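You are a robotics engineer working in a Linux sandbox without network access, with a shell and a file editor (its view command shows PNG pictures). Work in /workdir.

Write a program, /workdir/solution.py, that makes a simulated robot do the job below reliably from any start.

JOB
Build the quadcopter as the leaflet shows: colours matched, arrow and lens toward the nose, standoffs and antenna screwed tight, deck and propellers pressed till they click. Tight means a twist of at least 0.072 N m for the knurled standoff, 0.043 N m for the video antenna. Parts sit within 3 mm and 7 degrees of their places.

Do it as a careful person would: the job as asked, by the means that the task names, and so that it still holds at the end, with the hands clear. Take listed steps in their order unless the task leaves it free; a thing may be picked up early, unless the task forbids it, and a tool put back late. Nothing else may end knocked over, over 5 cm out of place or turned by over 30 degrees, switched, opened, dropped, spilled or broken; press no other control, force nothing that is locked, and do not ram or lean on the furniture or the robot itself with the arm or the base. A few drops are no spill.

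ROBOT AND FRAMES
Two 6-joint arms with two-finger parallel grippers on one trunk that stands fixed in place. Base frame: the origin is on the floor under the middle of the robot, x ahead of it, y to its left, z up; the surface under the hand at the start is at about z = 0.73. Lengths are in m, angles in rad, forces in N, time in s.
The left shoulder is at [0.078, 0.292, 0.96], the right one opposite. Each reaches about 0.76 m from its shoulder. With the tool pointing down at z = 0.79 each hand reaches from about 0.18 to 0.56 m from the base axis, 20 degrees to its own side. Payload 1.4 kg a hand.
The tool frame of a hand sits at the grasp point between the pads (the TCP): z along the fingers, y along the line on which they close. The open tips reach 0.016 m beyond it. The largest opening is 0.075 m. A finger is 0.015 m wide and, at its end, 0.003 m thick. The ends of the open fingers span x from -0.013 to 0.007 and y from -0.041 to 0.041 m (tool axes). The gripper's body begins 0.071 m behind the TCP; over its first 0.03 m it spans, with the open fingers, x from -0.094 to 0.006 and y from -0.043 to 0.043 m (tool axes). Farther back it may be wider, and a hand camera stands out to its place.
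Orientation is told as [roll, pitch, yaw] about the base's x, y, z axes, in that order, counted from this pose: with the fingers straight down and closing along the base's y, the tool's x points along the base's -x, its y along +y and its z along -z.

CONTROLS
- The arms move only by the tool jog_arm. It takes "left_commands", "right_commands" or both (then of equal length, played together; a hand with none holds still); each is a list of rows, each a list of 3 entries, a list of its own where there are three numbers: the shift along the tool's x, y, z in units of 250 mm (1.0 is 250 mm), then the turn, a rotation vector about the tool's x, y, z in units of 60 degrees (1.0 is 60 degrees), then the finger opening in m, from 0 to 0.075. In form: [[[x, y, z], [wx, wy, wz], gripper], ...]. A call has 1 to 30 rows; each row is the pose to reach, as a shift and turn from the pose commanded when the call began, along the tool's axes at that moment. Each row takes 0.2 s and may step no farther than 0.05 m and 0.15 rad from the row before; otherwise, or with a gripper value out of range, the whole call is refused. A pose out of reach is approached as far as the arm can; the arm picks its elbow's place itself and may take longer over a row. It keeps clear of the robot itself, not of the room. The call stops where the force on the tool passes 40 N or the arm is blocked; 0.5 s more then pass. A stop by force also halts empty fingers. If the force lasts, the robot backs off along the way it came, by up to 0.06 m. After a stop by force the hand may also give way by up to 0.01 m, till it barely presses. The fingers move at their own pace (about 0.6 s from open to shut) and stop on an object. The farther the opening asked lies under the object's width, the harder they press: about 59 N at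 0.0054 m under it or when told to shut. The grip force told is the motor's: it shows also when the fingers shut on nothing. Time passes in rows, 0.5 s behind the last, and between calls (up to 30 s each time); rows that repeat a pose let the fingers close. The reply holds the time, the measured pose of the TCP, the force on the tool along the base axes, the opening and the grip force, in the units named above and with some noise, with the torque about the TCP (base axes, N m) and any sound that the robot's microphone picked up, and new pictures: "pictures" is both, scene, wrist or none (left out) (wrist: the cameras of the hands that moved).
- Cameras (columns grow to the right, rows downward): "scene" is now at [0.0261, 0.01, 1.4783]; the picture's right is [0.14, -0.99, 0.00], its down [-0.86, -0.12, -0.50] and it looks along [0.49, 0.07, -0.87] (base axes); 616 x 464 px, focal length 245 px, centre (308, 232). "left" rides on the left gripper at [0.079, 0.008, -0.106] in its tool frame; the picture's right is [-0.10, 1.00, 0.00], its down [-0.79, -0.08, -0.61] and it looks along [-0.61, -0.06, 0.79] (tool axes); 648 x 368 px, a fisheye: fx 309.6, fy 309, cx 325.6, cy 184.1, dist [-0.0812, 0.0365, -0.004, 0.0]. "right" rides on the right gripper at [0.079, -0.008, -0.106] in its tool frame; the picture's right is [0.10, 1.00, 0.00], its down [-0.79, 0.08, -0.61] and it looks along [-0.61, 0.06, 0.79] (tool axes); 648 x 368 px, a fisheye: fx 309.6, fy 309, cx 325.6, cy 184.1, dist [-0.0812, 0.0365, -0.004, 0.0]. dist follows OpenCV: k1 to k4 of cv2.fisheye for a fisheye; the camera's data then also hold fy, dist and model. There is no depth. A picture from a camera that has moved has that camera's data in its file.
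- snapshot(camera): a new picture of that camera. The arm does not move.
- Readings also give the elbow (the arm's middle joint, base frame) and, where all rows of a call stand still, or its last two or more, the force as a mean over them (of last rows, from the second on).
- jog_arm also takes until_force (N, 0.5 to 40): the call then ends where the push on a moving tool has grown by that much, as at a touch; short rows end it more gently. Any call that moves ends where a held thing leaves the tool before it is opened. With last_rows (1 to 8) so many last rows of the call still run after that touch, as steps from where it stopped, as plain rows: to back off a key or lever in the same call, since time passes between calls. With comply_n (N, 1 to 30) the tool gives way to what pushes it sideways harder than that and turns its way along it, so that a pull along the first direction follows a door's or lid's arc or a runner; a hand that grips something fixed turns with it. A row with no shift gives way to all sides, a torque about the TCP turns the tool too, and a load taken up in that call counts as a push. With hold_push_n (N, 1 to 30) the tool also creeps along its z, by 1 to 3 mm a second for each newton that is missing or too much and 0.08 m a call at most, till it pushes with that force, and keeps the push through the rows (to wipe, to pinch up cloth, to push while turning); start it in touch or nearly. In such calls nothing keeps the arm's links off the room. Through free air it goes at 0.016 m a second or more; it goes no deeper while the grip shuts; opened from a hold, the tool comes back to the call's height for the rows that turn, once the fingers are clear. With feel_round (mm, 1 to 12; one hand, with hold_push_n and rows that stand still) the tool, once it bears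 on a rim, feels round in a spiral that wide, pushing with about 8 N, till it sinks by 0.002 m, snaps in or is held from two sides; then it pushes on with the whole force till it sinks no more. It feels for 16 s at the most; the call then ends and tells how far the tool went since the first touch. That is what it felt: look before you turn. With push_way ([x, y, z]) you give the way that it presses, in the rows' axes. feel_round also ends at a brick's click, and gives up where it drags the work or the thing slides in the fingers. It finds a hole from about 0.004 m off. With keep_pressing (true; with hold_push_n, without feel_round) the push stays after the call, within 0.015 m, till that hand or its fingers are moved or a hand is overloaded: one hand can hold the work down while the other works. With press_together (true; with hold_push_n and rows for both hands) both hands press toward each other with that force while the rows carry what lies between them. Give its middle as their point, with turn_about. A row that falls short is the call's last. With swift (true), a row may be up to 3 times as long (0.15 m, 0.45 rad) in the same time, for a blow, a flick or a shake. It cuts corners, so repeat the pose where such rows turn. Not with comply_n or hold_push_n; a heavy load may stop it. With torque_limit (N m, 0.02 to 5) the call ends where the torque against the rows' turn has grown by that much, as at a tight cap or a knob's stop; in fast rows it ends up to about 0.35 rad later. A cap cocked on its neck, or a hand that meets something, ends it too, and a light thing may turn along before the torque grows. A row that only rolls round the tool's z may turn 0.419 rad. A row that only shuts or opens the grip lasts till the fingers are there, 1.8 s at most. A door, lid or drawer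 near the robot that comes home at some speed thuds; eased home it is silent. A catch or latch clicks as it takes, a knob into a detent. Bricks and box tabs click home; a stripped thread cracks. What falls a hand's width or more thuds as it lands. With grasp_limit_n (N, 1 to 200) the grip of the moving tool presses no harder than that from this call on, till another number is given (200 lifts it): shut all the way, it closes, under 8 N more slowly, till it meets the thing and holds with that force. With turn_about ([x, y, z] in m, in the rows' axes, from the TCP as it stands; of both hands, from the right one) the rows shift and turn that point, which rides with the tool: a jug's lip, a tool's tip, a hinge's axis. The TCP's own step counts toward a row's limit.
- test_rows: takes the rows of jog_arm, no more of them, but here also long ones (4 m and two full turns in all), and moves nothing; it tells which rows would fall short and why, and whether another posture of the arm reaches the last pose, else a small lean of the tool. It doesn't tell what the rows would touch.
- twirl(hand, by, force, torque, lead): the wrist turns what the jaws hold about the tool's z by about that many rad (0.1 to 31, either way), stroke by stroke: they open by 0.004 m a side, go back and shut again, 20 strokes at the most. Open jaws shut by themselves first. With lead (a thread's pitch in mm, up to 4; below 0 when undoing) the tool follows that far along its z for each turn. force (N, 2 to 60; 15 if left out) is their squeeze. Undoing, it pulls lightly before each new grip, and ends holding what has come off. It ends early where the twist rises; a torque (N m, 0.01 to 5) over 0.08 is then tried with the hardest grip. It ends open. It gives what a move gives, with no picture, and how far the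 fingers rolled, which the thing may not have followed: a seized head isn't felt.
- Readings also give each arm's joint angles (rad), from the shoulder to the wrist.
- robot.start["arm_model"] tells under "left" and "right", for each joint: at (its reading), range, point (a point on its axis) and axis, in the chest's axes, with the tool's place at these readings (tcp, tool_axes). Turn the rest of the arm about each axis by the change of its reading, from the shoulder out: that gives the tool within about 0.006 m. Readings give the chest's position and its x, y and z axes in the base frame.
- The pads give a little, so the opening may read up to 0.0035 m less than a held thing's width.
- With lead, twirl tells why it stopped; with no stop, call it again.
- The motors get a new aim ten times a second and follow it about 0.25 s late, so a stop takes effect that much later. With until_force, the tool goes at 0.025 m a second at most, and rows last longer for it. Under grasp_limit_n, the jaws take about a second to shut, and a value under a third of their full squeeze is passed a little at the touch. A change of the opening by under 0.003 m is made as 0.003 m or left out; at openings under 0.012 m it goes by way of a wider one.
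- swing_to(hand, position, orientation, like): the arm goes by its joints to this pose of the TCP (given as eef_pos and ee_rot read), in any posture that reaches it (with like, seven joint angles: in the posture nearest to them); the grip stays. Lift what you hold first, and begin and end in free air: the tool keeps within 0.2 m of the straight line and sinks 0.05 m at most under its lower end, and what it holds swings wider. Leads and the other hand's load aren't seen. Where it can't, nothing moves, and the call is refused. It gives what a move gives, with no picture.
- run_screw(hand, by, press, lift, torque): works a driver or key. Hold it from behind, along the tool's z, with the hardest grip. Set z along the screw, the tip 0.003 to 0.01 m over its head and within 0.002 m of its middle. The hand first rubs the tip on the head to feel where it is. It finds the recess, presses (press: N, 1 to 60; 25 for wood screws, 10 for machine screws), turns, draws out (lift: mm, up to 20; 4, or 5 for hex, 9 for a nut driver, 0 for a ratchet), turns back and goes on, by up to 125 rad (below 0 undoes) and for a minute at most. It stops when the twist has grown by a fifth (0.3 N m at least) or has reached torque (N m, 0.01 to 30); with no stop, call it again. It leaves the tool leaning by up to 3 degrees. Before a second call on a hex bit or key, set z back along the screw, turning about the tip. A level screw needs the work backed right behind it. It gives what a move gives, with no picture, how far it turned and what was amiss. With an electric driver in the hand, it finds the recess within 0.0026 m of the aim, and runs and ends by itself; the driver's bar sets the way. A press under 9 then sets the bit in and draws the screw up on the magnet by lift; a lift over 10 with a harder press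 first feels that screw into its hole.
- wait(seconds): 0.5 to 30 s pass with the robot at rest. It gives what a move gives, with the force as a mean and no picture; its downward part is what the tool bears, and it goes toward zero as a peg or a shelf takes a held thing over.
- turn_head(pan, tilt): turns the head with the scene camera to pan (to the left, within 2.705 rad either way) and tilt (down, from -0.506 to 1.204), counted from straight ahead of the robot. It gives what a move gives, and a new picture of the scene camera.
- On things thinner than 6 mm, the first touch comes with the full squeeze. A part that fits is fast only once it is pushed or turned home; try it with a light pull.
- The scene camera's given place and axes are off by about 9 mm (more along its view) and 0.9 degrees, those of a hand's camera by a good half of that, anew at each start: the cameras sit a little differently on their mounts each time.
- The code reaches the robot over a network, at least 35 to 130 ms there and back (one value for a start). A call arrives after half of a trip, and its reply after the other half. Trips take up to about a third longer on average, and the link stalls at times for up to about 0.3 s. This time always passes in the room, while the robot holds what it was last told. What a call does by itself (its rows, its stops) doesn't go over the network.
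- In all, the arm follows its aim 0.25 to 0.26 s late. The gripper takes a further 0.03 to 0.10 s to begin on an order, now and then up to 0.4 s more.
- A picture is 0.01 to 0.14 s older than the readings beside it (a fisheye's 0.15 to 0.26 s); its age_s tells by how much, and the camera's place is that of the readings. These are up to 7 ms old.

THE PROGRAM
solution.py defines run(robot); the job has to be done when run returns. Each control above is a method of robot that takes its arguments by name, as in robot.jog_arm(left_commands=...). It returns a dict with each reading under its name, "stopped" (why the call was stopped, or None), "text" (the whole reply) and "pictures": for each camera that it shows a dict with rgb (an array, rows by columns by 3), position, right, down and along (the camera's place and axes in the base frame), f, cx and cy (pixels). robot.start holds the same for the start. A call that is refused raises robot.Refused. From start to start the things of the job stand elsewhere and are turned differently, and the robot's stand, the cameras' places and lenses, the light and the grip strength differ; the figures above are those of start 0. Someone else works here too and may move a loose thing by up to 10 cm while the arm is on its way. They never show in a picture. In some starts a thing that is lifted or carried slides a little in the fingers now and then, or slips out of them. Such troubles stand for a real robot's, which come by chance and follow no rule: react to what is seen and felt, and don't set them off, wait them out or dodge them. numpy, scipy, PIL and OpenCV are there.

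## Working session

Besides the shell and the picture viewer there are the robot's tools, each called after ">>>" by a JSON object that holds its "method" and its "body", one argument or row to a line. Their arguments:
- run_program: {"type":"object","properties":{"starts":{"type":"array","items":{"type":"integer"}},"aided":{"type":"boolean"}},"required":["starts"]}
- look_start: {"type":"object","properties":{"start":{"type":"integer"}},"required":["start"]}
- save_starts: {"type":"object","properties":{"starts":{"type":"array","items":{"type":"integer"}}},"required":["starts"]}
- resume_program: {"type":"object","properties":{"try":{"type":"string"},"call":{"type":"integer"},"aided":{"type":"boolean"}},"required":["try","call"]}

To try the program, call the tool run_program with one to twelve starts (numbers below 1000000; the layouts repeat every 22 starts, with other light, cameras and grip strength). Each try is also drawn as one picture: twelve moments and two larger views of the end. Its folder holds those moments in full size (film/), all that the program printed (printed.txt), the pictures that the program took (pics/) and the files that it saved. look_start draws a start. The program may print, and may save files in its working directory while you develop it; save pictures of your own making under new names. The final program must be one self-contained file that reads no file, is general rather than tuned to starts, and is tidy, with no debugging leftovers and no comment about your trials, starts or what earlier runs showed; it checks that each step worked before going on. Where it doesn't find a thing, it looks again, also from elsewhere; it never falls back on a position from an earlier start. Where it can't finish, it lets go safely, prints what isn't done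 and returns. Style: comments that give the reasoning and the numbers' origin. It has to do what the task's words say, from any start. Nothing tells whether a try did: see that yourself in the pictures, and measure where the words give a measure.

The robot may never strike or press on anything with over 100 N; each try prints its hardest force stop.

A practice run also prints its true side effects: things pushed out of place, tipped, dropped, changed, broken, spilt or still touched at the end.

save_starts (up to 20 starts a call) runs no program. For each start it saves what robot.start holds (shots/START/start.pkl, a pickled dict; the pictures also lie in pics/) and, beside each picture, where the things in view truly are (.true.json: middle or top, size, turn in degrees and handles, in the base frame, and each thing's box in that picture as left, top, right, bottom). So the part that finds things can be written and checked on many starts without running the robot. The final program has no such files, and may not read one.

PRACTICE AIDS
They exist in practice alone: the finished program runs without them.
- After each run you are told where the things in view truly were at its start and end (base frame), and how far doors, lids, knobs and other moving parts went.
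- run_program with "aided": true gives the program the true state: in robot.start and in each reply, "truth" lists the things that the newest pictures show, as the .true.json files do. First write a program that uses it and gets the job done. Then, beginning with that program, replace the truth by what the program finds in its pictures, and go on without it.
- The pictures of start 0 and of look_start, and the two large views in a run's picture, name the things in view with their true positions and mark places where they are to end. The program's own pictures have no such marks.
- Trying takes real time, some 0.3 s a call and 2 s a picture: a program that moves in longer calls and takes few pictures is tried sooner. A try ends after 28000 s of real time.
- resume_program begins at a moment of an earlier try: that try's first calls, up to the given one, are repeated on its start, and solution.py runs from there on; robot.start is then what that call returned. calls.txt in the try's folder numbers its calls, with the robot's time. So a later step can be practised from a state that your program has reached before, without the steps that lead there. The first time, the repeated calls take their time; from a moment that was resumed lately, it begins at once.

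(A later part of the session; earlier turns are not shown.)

```bash
cd /workdir; cat src/k_plan.py src/l_drive.py
```

```text
# ---------------------------------------------------------------------------
# Plans: which hand and grip, where to set a thing down in between, where to build.
# ---------------------------------------------------------------------------

HOVER = 0.045  # a hand looks from this far above where it is to go
RELEASE = 0.0016  # between a finger and the thing that it lets go


def leaning(poses):
    """The cost of a hand's lean, and of one finger standing lower than the other."""
    lean, roll = np.arccos(np.clip(-poses[..., 2, 2], -1, 1)), np.arcsin(np.minimum(np.abs(poses[..., 2, 1]), 1))
    cost = (np.maximum(lean - 10 * DEG, 0) / (30 * DEG)) ** 2 + (roll / (16 * DEG)) ** 2
    return np.where((lean < 64 * DEG) & (roll < 40 * DEG), cost, np.inf)


def posture(world, ground, hand, tools, gaps):
    """The cost of the arm's posture at each tool pose and above it, with the other arm parked."""
    q, other, gaps = hand.joints_for(tools), world.other(hand).arm, np.broadcast_to(gaps, len(tools))
    cost = strain(hand, q, gaps)
    i = np.flatnonzero(np.isfinite(cost))
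    balls = hand.arm.balls(q[i])
    cost[i] = np.maximum(cost[i], strain(hand, hand.joints_for(raised(tools[i], HOVER)), gaps[i]))
    cost[i[ground.bars(balls) | (between_arms(balls, other.balls(other.parked)) < 0.01)]] = np.inf
    return cost


def best_few(costs, count):
    i = np.argsort(costs)[:count]
    return i[np.isfinite(costs[i])]


def footprint():
    """Points all over the frame with its arms on, and where the fingers will hold these."""
    arms = [(r, w) for r in range(45, 141, 12) for w in (-8, 8)] + [(MOTOR, 15), (MOTOR, -15), (58, 18), (58, -18)]
    body = [(x, y) for x in (-18, 0, 18) for y in range(-88, 80, 11)] + [(x, y) for x in (-36, 36) for y in (-24, -8, 8, 24)]
    flat = np.vstack([body] + [np.array(arms) @ rot_z(a)[:2, :2].T for a in DIAGONALS])
    return np.c_[flat, np.zeros(len(flat))] * MM


FOOTPRINT = footprint()


def rooms(world, sites, things):
    """How far the quadcopter, built at each site, stays from each of the things."""
    cells = None
    for thing in things:
        ground = Ground(thing.pieces(), (0.1, -0.5), (0.7, 0.5))
        if cells is None:
            cells = ground.cells(FOOTPRINT @ sites[:, :3, :3].transpose(0, 2, 1) + sites[:, None, :3, 3])
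        yield ground.room()[cells].min(axis=1) if ground.top.any() else np.ones(len(sites))


def choose_sites(world):
    """Poses for the frame and their costs: clear of what is fixed, with few things to be put aside, with the
    screws where a hand can turn them upright (0.47 m from its shoulder) and the motors in reach and over the table.
    The things to be screwed lie on the right and the propellers on the left."""
    x, y, yaw = (v.ravel() for v in np.meshgrid(np.arange(0.29, 0.495, 0.01), np.arange(-0.3, 0.305, 0.01), np.arange(36) * 10 * DEG))
    sites = np.concatenate([world.frame.pose[None], pose(rot_z(yaw), np.c_[x, y, TABLE + 0 * x])])
    cost = np.r_[0, np.full(len(x), 1.0)]
    screws, motors = CORNERS + [(0, -79)], [(MOTOR * np.cos(a), MOTOR * np.sin(a)) for a in DIAGONALS]
    for points, far, scale in ((screws, 0.42, 0.025), (motors, 0.5, 0.05)):
        at = (sites[:, :2, :2] @ np.transpose(points) * MM).transpose(0, 2, 1) + sites[:, None, :2, 3]
        reach = distances(at, np.array([hand.arm.base[:2] for hand in world.hands]))
        awkward = (np.maximum(reach - far, 0) / scale) ** 2 + (np.maximum(0.3 - reach, 0) / 0.04) ** 2
        cost += (awkward + ((1, 0) if points is screws else (0, 1))).min(axis=2).max(axis=1)
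    cost += (np.maximum(world.table[0] - SHAPES["table"].high[0] + 0.03 - at[..., 0].min(axis=1), 0) / 0.005) ** 2
    cost += (np.maximum(SHELF[0] + 0.125 - at[..., 0].min(axis=1), 0) / 0.012) ** 2
    keep = np.r_[0, np.flatnonzero(cost < 16)]
    sites, cost, things = sites[keep], cost[keep], world.known(world.frame)
    for thing, room in zip(things, rooms(world, sites, things)):
        if thing.kind in FIXED + ("antenna",):
            cost += np.where(room < 0.006, np.inf, 3 * np.maximum(1 - room / (0.08 if thing is world.leaflet else 0.03), 0) ** 2)
        else:
            cost += np.clip((0.03 - room) / 0.018, 0, 1) ** 2 * 1.5
    chosen = [0]
    for i in best_few(cost, 3000):
        if len(chosen) < 12 and all(abs(wrap(yaw_of(sites[i]) - yaw_of(sites[k]))) > 15 * DEG for k in chosen[1:]):
            chosen.append(i)
    return sites[chosen], cost[chosen]


class Plan:
    def __init__(self, cost=np.inf, hand=None, grip=None, width=None, goal=None, number=None):
        """goal: where this grip takes the thing; number: which of the targets that is, or None for a stop on the way."""
        self.cost, self.hand, self.grip, self.width, self.goal, self.number = cost, hand, grip, width, goal, number


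class Planner:
    """Weighs all the grips on one thing."""

    def __init__(self, world, thing, shunned=()):
        """shunned: (hand, tool pose) that have failed."""
        self.world, self.thing, self.shunned = world, thing, shunned
        self.grips, self.widths, self.costs = grips(thing.kind)
        self.ground = world.ground(thing)

    @cached_property
    def starts(self):
        """Each hand's costs of the grips on the thing where it lies."""
        own = self.costs + self.alone(self.thing.pose)
        return {hand: self.reach(hand, self.thing.pose[None], own, SPARE)[0] for hand in self.world.hands}

    def alone(self, T):
        """The costs that the thing's own shape and its tilt give the grips."""
        tools, middle = T @ self.grips, apply(T, self.thing.shape.middle)[:2]
        cost = leaning(tools)
        i = np.flatnonzero(np.isfinite(cost))
        cost[i] += 0.3 * Ground([(self.thing.shape, T)], middle - 0.15, middle + 0.15).cramp(tools[i], self.widths[i] + 2 * SPARE)
        return cost

    def posture(self, hand, tools, gaps):
        cost = np.concatenate([posture(self.world, self.ground, hand, tools[k:k + 4000], gaps[k:k + 4000]) for k in range(0, len(tools) + 1, 4000)])
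        for failed, T in self.shunned:
            if failed is hand:
                near = (np.linalg.norm(tools[:, :3, 3] - T[:3, 3], axis=1) < 0.04) * (tools[:, :3, :3] * T[:3, :3]).sum(axis=(1, 2))
                cost += 2 * np.exp((near - 3) / 0.15)
        return cost

    def reach(self, hand, poses, costs, spare, within=np.inf):
        """The costs, with those of taking each grip on the thing at each of the poses. The best postures have their
        room checked first, and no more once they can't come within so much of the best."""
        i = np.flatnonzero(np.isfinite(costs))
        tools, gaps = (poses[:, None] @ self.grips[i]).reshape(-1, 4, 4), np.tile(self.widths[i], len(poses)) + 2 * spare
        rough = np.tile(costs[i], len(poses)) + self.posture(hand, tools, gaps)
        order, full = best_few(rough, 15000), np.full(len(rough), np.inf)
        for k in range(0, len(order), 500):
            j = order[k:k + 500]
            if full.min() + within < rough[j[0]]:
                break
            full[j] = rough[j] + self.ground.cramp(tools[j], gaps[j])
        result = np.full((len(poses), len(costs)), np.inf)
        result[:, i] = full.reshape(len(poses), len(i))
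        return result

    def best(self, costs, goals, numbers):
        """The cheapest plan, from each hand's costs by goal and grip."""
        hand = min(costs, key=lambda hand: costs[hand].min())
        k, g = np.unravel_index(costs[hand].argmin(), costs[hand].shape)
        return Plan(costs[hand][k, g], hand, self.grips[g], self.widths[g], goals[k], numbers[k])

    def spots(self):
        """Free places on the table, away from where the quadcopter is built."""
        ground, room = self.ground, self.thing.shape.radius
        free = ground.room()[::10, ::10]
        at = np.dstack(np.meshgrid(*[ground.low[k] + np.arange(free.shape[k]) * 0.01 for k in (0, 1)], indexing="ij"))
        free = np.minimum(free, (SHAPES["table"].high[:2] - np.abs(at - self.world.table[:2])).min(axis=2) - 0.01)
        if self.world.site is not None:
            site = apply(self.world.site, FOOTPRINT)[:, :2]
            free = np.minimum(free, distances(at, site).min(axis=2) - 0.01)
        reach = np.array([np.abs(np.linalg.norm(at - hand.arm.base[:2], axis=2) - 0.37) for hand in self.world.hands])
        cost = np.where(free > room + 0.008, np.maximum(room + 0.05 - free, 0) / 0.02 + (reach.min(axis=0) / 0.1) ** 2
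                        + (np.maximum(SHELF[0] + 0.19 - at[..., 0], 0) / 0.05) ** 2 + reach.max(axis=0) / 0.15 + np.linalg.norm(at - self.thing.middle[:2], axis=2), np.inf)
        spots = []
        while len(spots) < 7 and np.isfinite(cost.min()):
            spots.append(at.reshape(-1, 2)[cost.argmin()])
            cost[np.linalg.norm(at - spots[-1], axis=2) < 0.07] = np.inf
        return spots

    def by_way_of(self, R, ends):
        """The best plan to set the thing down so turned. ends: each hand's costs of the grips at the targets."""
        rest = resting(self.thing.shape, R)
        stops = np.array([pose(rot_z(k * np.pi / 6), (*spot, TABLE)) @ rest for spot in self.spots() for k in range(12)])
        if not len(stops):
            return Plan()
        own = self.alone(stops[0])

        def there(costs, spare):
            few = {hand: np.where(np.isin(np.arange(len(own)), best_few(costs[hand] + own, 800)[::8]), costs[hand] + own, np.inf) for hand in costs}
            return {hand: self.reach(hand, stops, few[hand], spare) for hand in costs}

        # Where no grip leads on to a target, a stop that is more upright and nearer is still a step ahead.
        onward = np.full(len(stops), 25 + 10 * np.arccos(np.clip(R[2, 2], -1, 1))) if ends else np.zeros(len(stops))
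        for costs in there(ends, SPARE).values():
            onward = np.minimum(onward, costs.min(axis=1))
        return self.best({hand: costs + onward[:, None] + 3 for hand, costs in there(self.starts, RELEASE).items()}, stops, [None] * len(stops))

    def rests(self):
        """The ways in which the thing can lie, each as near to its present turn as its symmetry allows."""
        return [max(R @ spins(self.thing.kind), key=lambda R: R[2] @ self.thing.pose[2, :3]) for R in rests(self.thing.kind)]

    def aside(self):
        """A plan to put the thing out of the way as it lies."""
        return self.by_way_of(max(self.rests(), key=lambda R: R[2] @ self.thing.pose[2, :3]), {})

    def from_hand(self, hand):
        """A plan to set down what the hand already holds, in any way that it can lie."""
        self.grips, self.widths, self.costs = inv(self.thing.local)[None], np.array([hand.width]), np.zeros(1)
        self.starts = {hand: self.costs}
        return min((self.by_way_of(R, {}) for R in self.rests()), key=lambda plan: plan.cost)

    def onto(self, targets, extra=0):
        """A plan to take the thing to one of the targets, or a step toward it."""
        own = self.alone(targets[0])
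        if self.thing.kind in SCREWED:
            own[:-24] = np.inf
        extra, numbers = np.reshape(extra, (-1, 1)), range(len(targets))
        plan = self.best({hand: self.reach(hand, targets, start + own, RELEASE, 0) + extra for hand, start in self.starts.items()}, targets, numbers)
        if plan.cost > 12:
            ends = {hand: (self.reach(hand, targets, self.costs + own, RELEASE, 1) + extra).min(axis=0) for hand in self.starts}
            for k, R in enumerate(self.rests()):
                if k == 1:  # from here on, a grip that sets the thing upright somewhere is good enough
                    righting = self.costs + self.alone(raised(resting(self.thing.shape, rests(self.thing.kind)[0]), TABLE)) + 8
                    ends = {hand: np.minimum(costs, righting) for hand, costs in ends.items()}
                if R[2, 2] > min(self.thing.pose[2, 2], 0.9) - 0.3 and plan.cost > 12 + 12 * (k > 0):
                    plan = min(plan, self.by_way_of(R, ends), key=lambda plan: plan.cost)
        return plan


# ---------------------------------------------------------------------------
# Moving and looking.
# ---------------------------------------------------------------------------

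# The survey's views for either hand: the camera's x and its y to the hand's own side (m), the hand's
# turn to that side and its lean forward (degrees). They keep the hands within 0.39 m of the middle,
# as a wall may stand at the table's edge.
SURVEY = [(0.28, 0.14, 0, 3), (0.15, 0.14, 0, 0), (0.15, 0.32, 0, 0), (0.28, 0.32, 0, 3), (0.44, 0.33, -80, 0),
          (0.38, 0.24, 0, 12), (0.44, 0.17, 80, 0), (0.29, 0.18, 70, 0)]
SURVEY_HEIGHT = 1.06


def straight(A, B, pace):
    """Poses from just after A to B."""
    step = step_between(A, B)
    n = int(max(norm(step[:3]) / pace, norm(step[3:]) / (4 * pace))) + 1
    return np.array([moved(A, step * (k + 1) / n) for k in range(n)])


class Trouble(Exception):
    """A step didn't go as planned; the caller looks again and tries anew."""


class Driver:
    def __init__(self, robot):
        self.robot = robot
        self.world = World([Arm(name, robot.start) for name in ("left", "right")])
        self.hands = self.world.hands
        self.restless = False

    def note(self, reply):
        for hand in self.hands:
            hand.arm.read(reply)
        self.present()
        return reply

    def present(self):
        """Sets the belief's hands where they are now, after work on older pictures."""
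        for hand in self.hands:
            hand.stand(hand.arm.q, hand.arm.gap)

    def play(self, aims, hold=0, **options):
        """Sends each hand through its aims. The reply tells whether that was cut short."""
        aims = {hand.arm: hand.arm.fill(some) for hand, some in aims.items()}
        n = max(map(len, aims.values())) + hold
        for k in range(0, n, 30):
            part = {arm: (rows + rows[-1:] * n)[k:min(k + 30, n)] for arm, rows in aims.items()}
            commands = {arm.name + "_commands": arm.rows(rows, arm.opening) for arm, rows in part.items()}
            reply = self.note(self.robot.jog_arm(**commands, **options))
            refused = "out of reach" in reply["text"] or "robot's body" in (reply["stopped"] or "")
            reply["short"] = bool(reply["stopped"]) or refused
            for arm, rows in part.items():
                arm.aim = arm.q.copy() if reply["short"] else rows[-1]
                arm.astray |= reply["short"]
                arm.wary += 0.003 * refused
            if reply["short"]:
                break
        return reply

    def move(self, paths, hold=1, free=True, **options):
        """Takes each hand along its path of joint angles; free: through free air."""
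        trails = {hand: np.array([hand.arm.q, *path]) for hand, path in paths.items()}
        reply = self.play({hand: hand.arm.aims_along(path) for hand, path in paths.items()}, hold, **options)
        if reply["short"] and free:
            raise Trouble(reply["stopped"] or "a pose was out of reach")
        self.restless = max(norm(trail[-1] - trail[-5:][0]) for trail in trails.values()) > 0.15
        for hand, trail in trails.items():
            if free and (hand.arm.astray or not self.restless):
                self.settle()
                hand.arm.learn(trail[-1] - trail[-3:][0])
        return reply

    def settle(self):
        """The arms creep on for up to a second after a long move."""
        for _ in range(4):
            if self.restless:
                before = [hand.arm.q for hand in self.hands]
                self.note(self.robot.wait(seconds=0.5))
                self.restless = max(np.abs(hand.arm.q - q).max() for hand, q in zip(self.hands, before)) > 0.003

    def glide(self, hand, T, pace=0.015, **options):
        """Straight to T, at so many metres a row."""
        path = hand.joints_for(straight(hand.pose, T, pace))
        if np.isinf(strain(hand, path[-1:], hand.gap, -0.1)[0]):
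            raise Trouble("a pose is out of reach")
        return self.move({hand: path}, **options)

    def close_in(self, hand, T):
        """Straight to T through free air. Where the arm ends well off, its aim is corrected and it goes on."""
        for pace in (0.015, 0.004):
            self.glide(hand, T, pace)
            if norm(hand.pose[:3, 3] - T[:3, 3]) < 0.0022:
                return
            hand.arm.astray = True

    def descend(self, hand, T, within=0.0015):
        """The last few mm down to T, where something may be in the way. Friction may hold the arm short of it; it is then
        aimed lower by as much, which is about 0.6 N for each mm. Tells how far above T it ends."""
        lower = 0.0
        for _ in range(3):
            self.glide(hand, raised(T, -lower), 0.004, free=False)
            short = hand.pose[2, 3] - T[2, 3]
            lower += min(short, 0.004)
            if short < within:
                break
        return short

    def rise(self, hand, by):
        """Straight up as far as the joints allow. A stop on the way, as when a finger brushes past, doesn't end it;
        the hand then also moves away from the robot's body."""
        goal = raised(hand.pose, by)
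        for _ in range(3):
            path = hand.joints_for(straight(hand.pose, goal, 0.012))
            low, high = joint_bounds(path)
            if not self.move({hand: np.clip(path, low - 0.06, high + 0.06)}, 0, False)["short"]:
                return
            goal = shifted(goal, (0.01 * (hand.arm.clearance(hand.q, hand.gap) < 0.01), 0, 0))

    def route(self, hand, goal):
        """Joint angles up, across and down to the goal: as low and direct as the things in the way allow."""
        held, other = hand.held, self.world.other(hand)
        ground, others = self.world.ground(held), other.arm.balls(other.q)
        gap = max(hand.gap, hand.arm.opening)
        points = SKIN[:, :3] + np.outer(SKIN[:, 3], (0, gap / 2, 0))
        if held:
            points = np.vstack([points, apply(held.local, held.shape.points[held.shape.rank < 200 / len(held.shape.rank)])])
        haven, low, routes = hand.arm.base + (0.31, 0.1 * hand.arm.side, 0), min(hand.pose[2, 3], goal[2, 3]), []
        for rise in (0, 0.03, 0.06, 0.1, 0.15):
            for pull in (0, 0.07, 0.18):
                legs = []
                for T in (hand.pose, goal):
                    up = raised(T, max(low + rise - T[2, 3], 0))
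                    inward = (haven - up[:3, 3]) * (1, 1, 0)
                    pulled = shifted(up, unit(inward) * min(pull, norm(inward)))
                    legs.append(hand.joints_for(np.concatenate([T[None], straight(T, up, 0.03), straight(up, pulled, 0.04)])))
                a, b = legs[0][-1], legs[1][-1]
                across = hand.pose_at(np.linspace(a, b, int(max(np.abs(b - a).max() / 0.13, norm(b[:3] - a[:3]) / 0.11)) + 2))
                across = hand.joints_for(raised(across, np.maximum(low + rise - across[:, 2, 3], 0)))
                path = np.vstack([legs[0][1:], across, legs[1][::-1]])
                poses, balls = hand.pose_at(path), hand.arm.balls(path)
                skin = points @ poses[:, :3, :3].transpose(0, 2, 1) + poses[:, None, :3, 3] - 0.012 * UP
                trouble = (np.minimum(CRAMPED[ground.passes(skin, np.ones(len(points)))], 30) + 30 * ground.bars(balls)
                           + np.minimum(strain(hand, path, gap, -0.02) / 2, 60) + 60 * (between_arms(balls, others) < 0))
                routes.append((trouble.sum() + 0.1 * len(path) + 10 * rise, path))
        return min(routes, key=lambda route: route[0])[1]

    def travel(self, hand, goal):
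        self.move({hand: self.route(hand, goal)})

    def park(self, hand):
        if norm(hand.q - hand.arm.parked) > 0.1:
            self.travel(hand, hand.pose_at(hand.arm.parked))

    def set_fingers(self, hand, opening):
        hand.arm.opening = min(opening, WIDEST)
        return self.play({hand: [hand.arm.aim]})

    def shoot(self, hand):
        self.settle()
        picture = Picture(hand, self.robot.snapshot(camera=hand.name)["pictures"][hand.name])
        picture.beside = self.world.other(hand).pieces()
        return picture

    def look(self, hand):
        self.present()
        picture = self.shoot(hand).develop()
        self.world.observe_fingers(picture)
        return picture

    def survey(self, shift=0.0):
        """Pictures of the whole table from both hands; shift: so much farther ahead and lower than usual."""
        pictures = []
        for x, y, turn, lean in SURVEY:
            paths = {}
            for hand in self.hands:
                side = -hand.arm.side
                R = rot_z(side * turn * DEG) @ rot_y(-lean * DEG) @ DOWN
                paths[hand] = [hand.arm.inverse(pose(R, (x + shift, side * y, SURVEY_HEIGHT - abs(shift)) - R @ hand.camera.local[:3, 3]))]
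            self.move(paths)
            pictures += [self.shoot(hand) for hand in self.hands]
        return pictures
```

```bash
cd /workdir; cat src/m_handle.py src/n_build.py
```

```text
# ---------------------------------------------------------------------------
# Picking things up and setting them down.
# ---------------------------------------------------------------------------

NUDGED = spread(4, 0, 0, 3)  # how far a touch may push a thing on the table
SLID = np.diag(np.array([2.5 * MM, 0.2 * MM, 2.5 * MM, 0.5 * DEG, 5 * DEG, 0.5 * DEG]) ** 2)  # in the fingers


class Handler(Driver):
    def __init__(self, robot):
        super().__init__(robot)
        self.shunned = []  # grips that have failed: the thing, the hand and the tool's pose

    def planner(self, thing):
        return Planner(self.world, thing, [(hand, T) for other, hand, T in self.shunned if other is thing])

    def sight(self, thing, picture):
        """Makes sure that the thing lies about where it is believed to."""
        if not self.world.follow(thing, picture, NUDGED):
            thing.found = False
            raise Trouble("the " + thing.kind + " isn't where it was")
        if thing.kind == "standoff":
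            self.world.tell_ends(thing, [picture])

    def grips_it(self, hand):
        return hand.width - 0.006 < hand.gap < hand.width + 0.003

    def check_hold(self, hand, picture):
        """Makes sure that the thing is still in the fingers, and finds out whether it has slid or swung."""
        thing, R = hand.held, twice(hand.pose[:3, :3])
        if not self.grips_it(hand):
            raise Trouble("the " + thing.kind + " has slipped out")
        if not self.world.follow(thing, picture, R @ SLID @ R.T):
            pad = hand.pose @ pose(None, PAD_MIDDLE)
            poses = [pad @ pose(rot_y(a * DEG)) @ inv(pad) @ thing.pose for a in (-20, 20, -40, 40, -65, 65)]
            if not self.world.choose(thing, poses, 4 * R @ SLID @ R.T, [picture]):
                raise Trouble("the " + thing.kind + " isn't in the fingers as it was")

    def approach(self, thing, weigh):
        """Hovers over the thing as weigh(planner) plans to grip it, and returns that plan."""
        for _ in range(4):
            plan, planned = weigh(self.planner(thing)), thing.pose
            if not np.isfinite(plan.cost):
                raise Trouble("no grip fits the " + thing.kind)
            hand = plan.hand
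            self.park(self.world.other(hand))
            hand.arm.opening = min(plan.width + 2 * SPARE, WIDEST)
            self.travel(hand, raised(thing.pose @ plan.grip, HOVER))
            self.sight(thing, self.look(hand))
            change = step_between(planned @ plan.grip, thing.pose @ plan.grip)
            if norm(change[:3]) < 0.005 and norm(change[3:]) < 8 * DEG:
                return plan
        raise Trouble("the " + thing.kind + " looks different each time")

    def pick(self, thing, weigh):
        plan = self.approach(thing, weigh)
        hand, T = plan.hand, thing.pose @ plan.grip
        # What is too flat to be held above the table is held with the fingertips on it.
        flat = apply(T, SKIN[:, :3])[:, 2].min() < TABLE + 0.0013
        self.shunned.append((thing, hand, T))
        self.close_in(hand, raised(T, 0.008))
        if self.descend(hand, raised(T, -0.0015 * flat), 0.0015 + 0.001 * flat) > 0.003 + 0.0015 * flat:
            raise Trouble("a finger met something at the " + thing.kind)
        hand.width = plan.width
        self.set_fingers(hand, 0)
        if not self.grips_it(hand):
            self.set_fingers(hand, plan.width + 2 * SPARE)
            raise Trouble("the fingers missed the " + thing.kind)
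        self.shunned.pop()
        # The pads have centred the thing and squared it.
        thing.attach(hand)
        contact = apply(plan.grip, PAD_MIDDLE)
        R = swing(thing.local[:3, :3] @ plan.grip[:3, 1], np.array([0, 1.0, 0])) @ thing.local[:3, :3]
        thing.local = pose(R, apply(thing.local, contact) * (1, 0, 1) - R @ contact)
        thing.loosen(spread(0.8, 0.3, 1, 1.5))
        hand.held = thing
        self.rise(hand, HOVER)
        if not self.grips_it(hand):
            raise Trouble("the " + thing.kind + " has slipped out")
        return plan

    def let_go(self, hand, onto=None):
        """Opens the fingers a little and lifts them off."""
        thing, hand.held = hand.held, None
        thing.attach(onto)
        self.set_fingers(hand, hand.width + 2 * RELEASE + 0.002)
        self.rise(hand, HOVER)

    def set_down(self, hand, goal):
        thing = hand.held
        self.travel(hand, raised(goal, HOVER) @ inv(thing.local))
        self.check_hold(hand, self.look(hand))
        self.close_in(hand, raised(goal, 0.007) @ inv(thing.local))
        self.descend(hand, raised(goal, -0.002) @ inv(thing.local), 0.003)
        self.let_go(hand)
        thing.loosen(spread(1, 1.5, 2, 2))
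        self.world.lay(thing)
        self.sight(thing, self.look(hand))

    def put_aside(self, thing):
        plan = self.pick(thing, Planner.aside)
        self.set_down(plan.hand, plan.goal)

    def uncover(self, thing):
        for other in self.world.overlapping(thing):
            if other.kind not in FIXED and not other.built and other is not self.world.frame and self.world.bottom(other) > self.world.bottom(thing):
                self.put_aside(other)

    def fetch(self, thing, targets):
        """Takes the thing in a grip that suits one of the targets, setting it down on the way as needed."""
        self.uncover(thing)
        for _ in range(5):
            plan = self.pick(thing, lambda planner: planner.onto(targets()))
            if plan.number is not None:
                return plan
            self.set_down(plan.hand, plan.goal)
        raise Trouble("no grip takes the " + thing.kind + " to its place")

    def recover(self):
        """After trouble: ends with both hands empty and above all things."""
        for hand in self.hands:
            thing = hand.held
            if thing and not self.grips_it(hand):
                hand.held, thing.found = None, False
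                thing.attach(None)
            if hand.pose[2, 3] < TABLE + 0.1:
                self.rise(hand, HOVER)
            if hand.held:
                self.lay_down(hand)

    def lay_down(self, hand):
        """Sets down what the hand holds at a free spot, however it hangs."""
        thing = hand.held
        try:
            plan = self.planner(thing).from_hand(hand)
            if np.isfinite(plan.cost):
                self.set_down(hand, plan.goal)
        except Trouble:
            if hand.held:
                self.glide(hand, raised(hand.pose, TABLE - apply(thing.pose, thing.shape.corners)[:, 2].min()), 0.005, free=False, until_force=4)
        if hand.held:
            self.let_go(hand)
            thing.found = False

    def look_around(self, at):
        """Pictures of a place on the table, taken from 0.18 m over it in three different postures."""
        at, world = np.r_[at[:2], TABLE], self.world
        yaws = np.repeat(np.arange(24) * 15 * DEG, 5)
        turns = rot_z(yaws) @ rot_y(np.tile([0, 15, -15, -30, -45], 24) * DEG) @ DOWN
        tools, ground = pose(turns, at - 0.18 * turns[:, :, 2]), world.ground()
        cramp = ground.cramp(tools, 0.04) + leaning(tools)
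        costs = {hand: cramp + posture(world, ground, hand, tools, 0.04) for hand in self.hands}
        hand, pictures = min(costs, key=lambda hand: np.sort(costs[hand])[20]), []
        self.park(world.other(hand))
        hand.arm.opening, cost = 0.04, costs[hand]
        while len(pictures) < 3 and np.isfinite(cost.min()):
            self.travel(hand, tools[cost.argmin()])
            pictures.append(self.look(hand))
            cost = cost + 8 * np.maximum(1 - np.abs(wrap(yaws - yaws[cost.argmin()])) / (80 * DEG), 0)
        return pictures

    def look_everywhere(self, shift=0.0):
        for hand in self.hands:
            self.park(hand)
            hand.arm.opening = WIDEST
        pictures = [picture.develop() for picture in self.survey(shift)]
        self.world.review(pictures, Chart(pictures))
        self.present()

    def look_at(self, at):
        pictures = self.look_around(at)
        self.world.review(pictures, Chart(pictures, at[:2] - 0.22, at[:2] + 0.22))
        self.present()

    def find(self, thing):
        """Looks for a missing thing: where it last was, under things that don't lie flat, and all over the table."""
        world = self.world
        if not thing.found and thing.quality:
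            self.look_at(thing.middle)
        for other in world.known(world.frame):
            if not thing.found and not thing.quality and world.propped(other):
                at = other.middle
                self.put_aside(other)
                self.look_at(at)
        for shift in (0.03, -0.03):
            if not thing.found:
                self.look_everywhere(shift)
        if not thing.found:
            raise Trouble("the " + thing.kind + " is nowhere to be seen")


# ---------------------------------------------------------------------------
# Building, in the leaflet's order.
# ---------------------------------------------------------------------------

STEPS = (["red arm"] * 2 + ["blue arm"] * 2 + ["clamp plate"] + ["standoff"] * 4
         + ["power board", "flight controller", "receiver", "nose camera", "antenna", "deck", "battery"]
         + ["red propeller"] * 2 + ["blue propeller"] * 2)
PRESSED = ("deck", "red propeller", "blue propeller")
# How far these stand above their places till they are pressed or screwed home (mm).
PROUD = {"deck": 1.2, "red propeller": 1.2, "blue propeller": 1.2, "standoff": 4, "antenna": 2.5}
# Where a hole may truly be, around where it is seen. The arm lands 0.7 mm off its aim, by chance.
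SPOTS = np.stack(np.meshgrid(*[np.arange(-4, 4.1, 0.25) * MM] * 2), axis=-1).reshape(-1, 2)
LANDING = np.exp(-(distances(SPOTS, SPOTS) / 0.0013) ** 2)


class Builder(Handler):
    def set_up(self):
        self.world.take_stock(self.survey())
        self.present()

    def make_room(self):
        world = self.world
        loose = [thing for thing in world.known(world.frame) if thing.kind not in FIXED and not thing.built]
        for thing, room in zip(loose, list(rooms(world, world.site[None], loose))):
            if room[0] < 0.011:
                self.uncover(thing)
                self.put_aside(thing)

    def place_frame(self):
        world = self.world
        self.find(world.frame)
        sites, costs = choose_sites(world)
        plan = self.planner(world.frame).onto(sites[1:], costs[1:])
        world.site = sites[0] if costs[0] <= costs.min() + 1 else sites[1 + (np.argmin(costs[1:]) if plan.number is None else plan.number)]
        self.make_room()
        if norm(step_between(world.frame.pose, world.site)) > 0.01:
            self.set_down(self.fetch(world.frame, lambda: world.site[None]).hand, world.site)
        world.site = world.frame.pose

    def seats(self, kind):
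        """The free places for that kind: what bears each, and the pose on that."""
        bearer, places, _ = SEATS[kind]
        taken = [thing.middle for thing in self.world.all(kind) if thing.built]
        return [(body, place @ pose(R)) for body in self.world.all(bearer) for place in places for R in spins(kind)
                if all(norm(apply(body.pose @ place, SHAPES[kind].middle) - at) > 0.02 for at in taken)]

    def inspect(self, hand, bearer):
        """Looks at the thing in the hand and at what is to bear it. From over the deck or a motor, little of the frame is seen."""
        picture = self.look(hand)
        if hand.held:
            self.check_hold(hand, picture)
        self.sight(self.world.frame if bearer.kind == "clamp plate" else bearer, picture)
        if bearer.kind == "clamp plate":
            self.world.observe(bearer, picture, spread(0.3, 0, 0, 1.5))
        return picture

    def thread(self, hand, bearer, place):
        """Gets the held thing onto its pins or into its socket: lowers it lightly, and if it doesn't sink home,
        lifts it and tries where the hole is likeliest to be after all the tries so far."""
        thing, lead = hand.held, SEATS[hand.held.kind][2] * MM

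        def over(height, aside=(0, 0)):
            return shifted(bearer.pose @ place, (*aside, height)) @ inv(thing.local)

        self.travel(hand, over(lead + 0.022))
        self.inspect(hand, bearer)
        off = np.linalg.norm(SPOTS, axis=1)
        odds, drift = np.exp(-(off / 0.001) ** 2) + 0.05 * np.exp(-(off / 0.0028) ** 2), np.zeros(2)
        for hop in range(12):
            aim = SPOTS[np.argmax(LANDING @ odds)]
            if hop:
                self.glide(hand, raised(hand.pose, lead + 0.008 - self.offset(thing, bearer, place)[2]), 0.008, free=False)
            if hop % 3 == 2:
                self.inspect(hand, bearer)
            self.close_in(hand, over(lead + 0.005, aim - drift))
            self.glide(hand, over(lead - 0.005, aim - drift), 0.003, free=False)
            landed = self.offset(thing, bearer, place)
            self.landed(hop, aim, landed, lead)
            if landed[2] < lead - 0.0013 and self.lower(hand, bearer, place):
                return
            drift += 0.4 * (landed[:2] - aim)
            odds = odds * (1 - 0.85 * np.exp(-(distances(SPOTS, landed[None, :2])[:, 0] / 0.0009) ** 2))
        raise Trouble("the " + thing.kind + " doesn't go on")

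    def landed(self, *a):
        pass

    def offset(self, thing, bearer, place):
        return thing.pose[:3, 3] - (bearer.pose @ place)[:3, 3]

    def lower(self, hand, bearer, place):
        """Lowers the held thing for as long as it follows, the more boldly the farther it is in. Tells whether it got home."""
        thing = hand.held
        lead, rest = SEATS[thing.kind][2] * MM, PROUD.get(thing.kind, 0) * MM
        home = min(rest + 0.003, lead - 0.002)
        for _ in range(4):
            x, y, before = self.offset(thing, bearer, place)
            aim = shifted(bearer.pose @ place, (x / 2, y / 2, max(2.5 * before - 1.5 * lead - 0.005, rest - 0.004)))
            self.glide(hand, aim @ inv(thing.local), 0.004, free=False)
            height = self.offset(thing, bearer, place)[2]
            if height < rest + 0.002 or height > before - 0.0015:
                break
        if home < height < lead - 0.004:
            self.lean_on(hand, 9)
            self.ease(hand)
        return self.offset(thing, bearer, place)[2] < home

    def bend(self, hand, q, force):
        """How far past its place each joint is aimed for a push straight down: by its share of the push over its
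        stiffness. So the soft wrist doesn't tip the thing or push it sideways."""
        at = apply(hand.pose_at(q), PAD_MIDDLE) if hand.held is None else apply(hand.pose_at(q) @ hand.held.local, hand.held.shape.middle)
        return hand.arm.jacobian(q, at)[:3].T @ (-force * UP) / STIFFNESS

    def lean_on(self, hand, force, q=None):
        q = hand.q if q is None else q
        bend = self.bend(hand, q, force)
        return self.play({hand: np.linspace(hand.arm.aim, q + bend + hand.arm.trail(q) * np.tanh(bend / 0.01), 5)[1:]}, 1)

    def ease(self, hand):
        """Takes the push off, so that the hand stays where it is when the fingers open."""
        self.play({hand: np.linspace(hand.arm.aim, hand.q, 3)[1:]}, 1)

    def press(self, hand):
        """Deck and propellers click at 12 to 18 N."""
        q = hand.q
        for force in (11, 19, 27, 33):
            reply = self.lean_on(hand, force, q)
            clicked = "heard: snap" in reply["text"] or "heard: click" in reply["text"]
            if clicked or reply["short"] or norm(hand.pose[:3, 3] - hand.pose_at(q)[:3, 3]) > 0.009:
                break
        self.play({hand: np.linspace(hand.arm.aim, q, 4)[1:]}, 1)
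        if not clicked:
            raise Trouble("the " + hand.held.kind + " doesn't click")

    def swing_range(self, hand, thing):
        """The headings of the tool at which the longest clockwise stroke on that screw begins and ends; half a turn at most."""
        yaws, ground, gap = np.arange(72) * -5 * DEG, self.world.ground(thing), hand.width + 2 * SPARE
        tools = np.array([self.on_screw(thing, yaw) for yaw in yaws])
        cost = np.minimum(posture(self.world, ground, hand, tools, gap) + np.minimum(ground.cramp(tools, gap), 8), 1e6)
        _, first, count = min((cost[np.arange(i, i + n + 1) % 72].sum() - 10 * n, i, n) for i in range(72) for n in range(4, 37))
        return yaws[first], yaws[first] - count * 5 * DEG

    def on_screw(self, thing, yaw):
        return pose(rot_z(yaw) @ DOWN, apply(thing.pose, (0, 0, SCREWED[thing.kind] * MM)) + 0.016 * UP)

    def heading(self, hand):
        return yaw_of(hand.pose @ pose(DOWN))

    def circle(self, hand, centre, by, pace):
        """Joint angles that turn the hand about an upright axis."""
        about, turns = pose(None, centre), np.linspace(0, by, int(abs(by) / pace) + 2)[1:]
        return hand.joints_for(about @ pose(rot_z(turns)) @ inv(about) @ hand.pose)

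    def twist(self, hand, by, force, **options):
        path = self.circle(hand, hand.held.middle, by, 0.13)
        return self.play({hand: [aim + self.bend(hand, q, force) for aim, q in zip(hand.arm.aims_along(path), path)]}, **options)

    def install(self, kind):
        world = self.world
        self.find(world.frame)
        thing = min((thing for thing in world.all(kind) if not thing.built), key=lambda thing: (not thing.found, norm(thing.middle - world.frame.middle)))
        self.find(thing)
        seats = self.seats(kind)
        plan = self.fetch(thing, lambda: np.array([body.pose @ place for body, place in seats]))
        self.finish(plan.hand, thing, *seats[plan.number])

    def finish(self, hand, thing, bearer, place):
        self.thread(hand, bearer, place)
        if thing.kind in PRESSED:
            self.press(hand)
            thing.built = True
        self.let_go(hand, bearer)
        self.approve(hand, thing, bearer, place)

    def approve(self, hand, thing, bearer, place):
        """Looks whether the thing sits in its place. If not, it counts as loose, to be picked up again.
        One picture tells heights only to about 2 mm, but the hand has felt these."""
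        if thing.built:
            thing.put(bearer, bearer.pose @ place, spread(0.3, 0.2, 0.3, 1.5))
            return
        thing.loosen(spread(1, 1, 1.5, 1.5))
        picture = self.inspect(hand, bearer)
        self.sight(thing, picture)
        middle = pose(None, thing.shape.middle)
        miss = step_between(thing.pose @ middle, bearer.pose @ place @ middle)
        if norm(miss[:3] * (1, 1, 0.65)) > 0.0035 or norm(miss[3:]) > 6.5 * DEG:
            raise Trouble("the " + thing.kind + " doesn't sit right")
        thing.put(bearer, bearer.pose @ place, spread(0.3, 0.2, 0.3, 1.5))
        self.world.observe(thing, picture)
        thing.built = True
```

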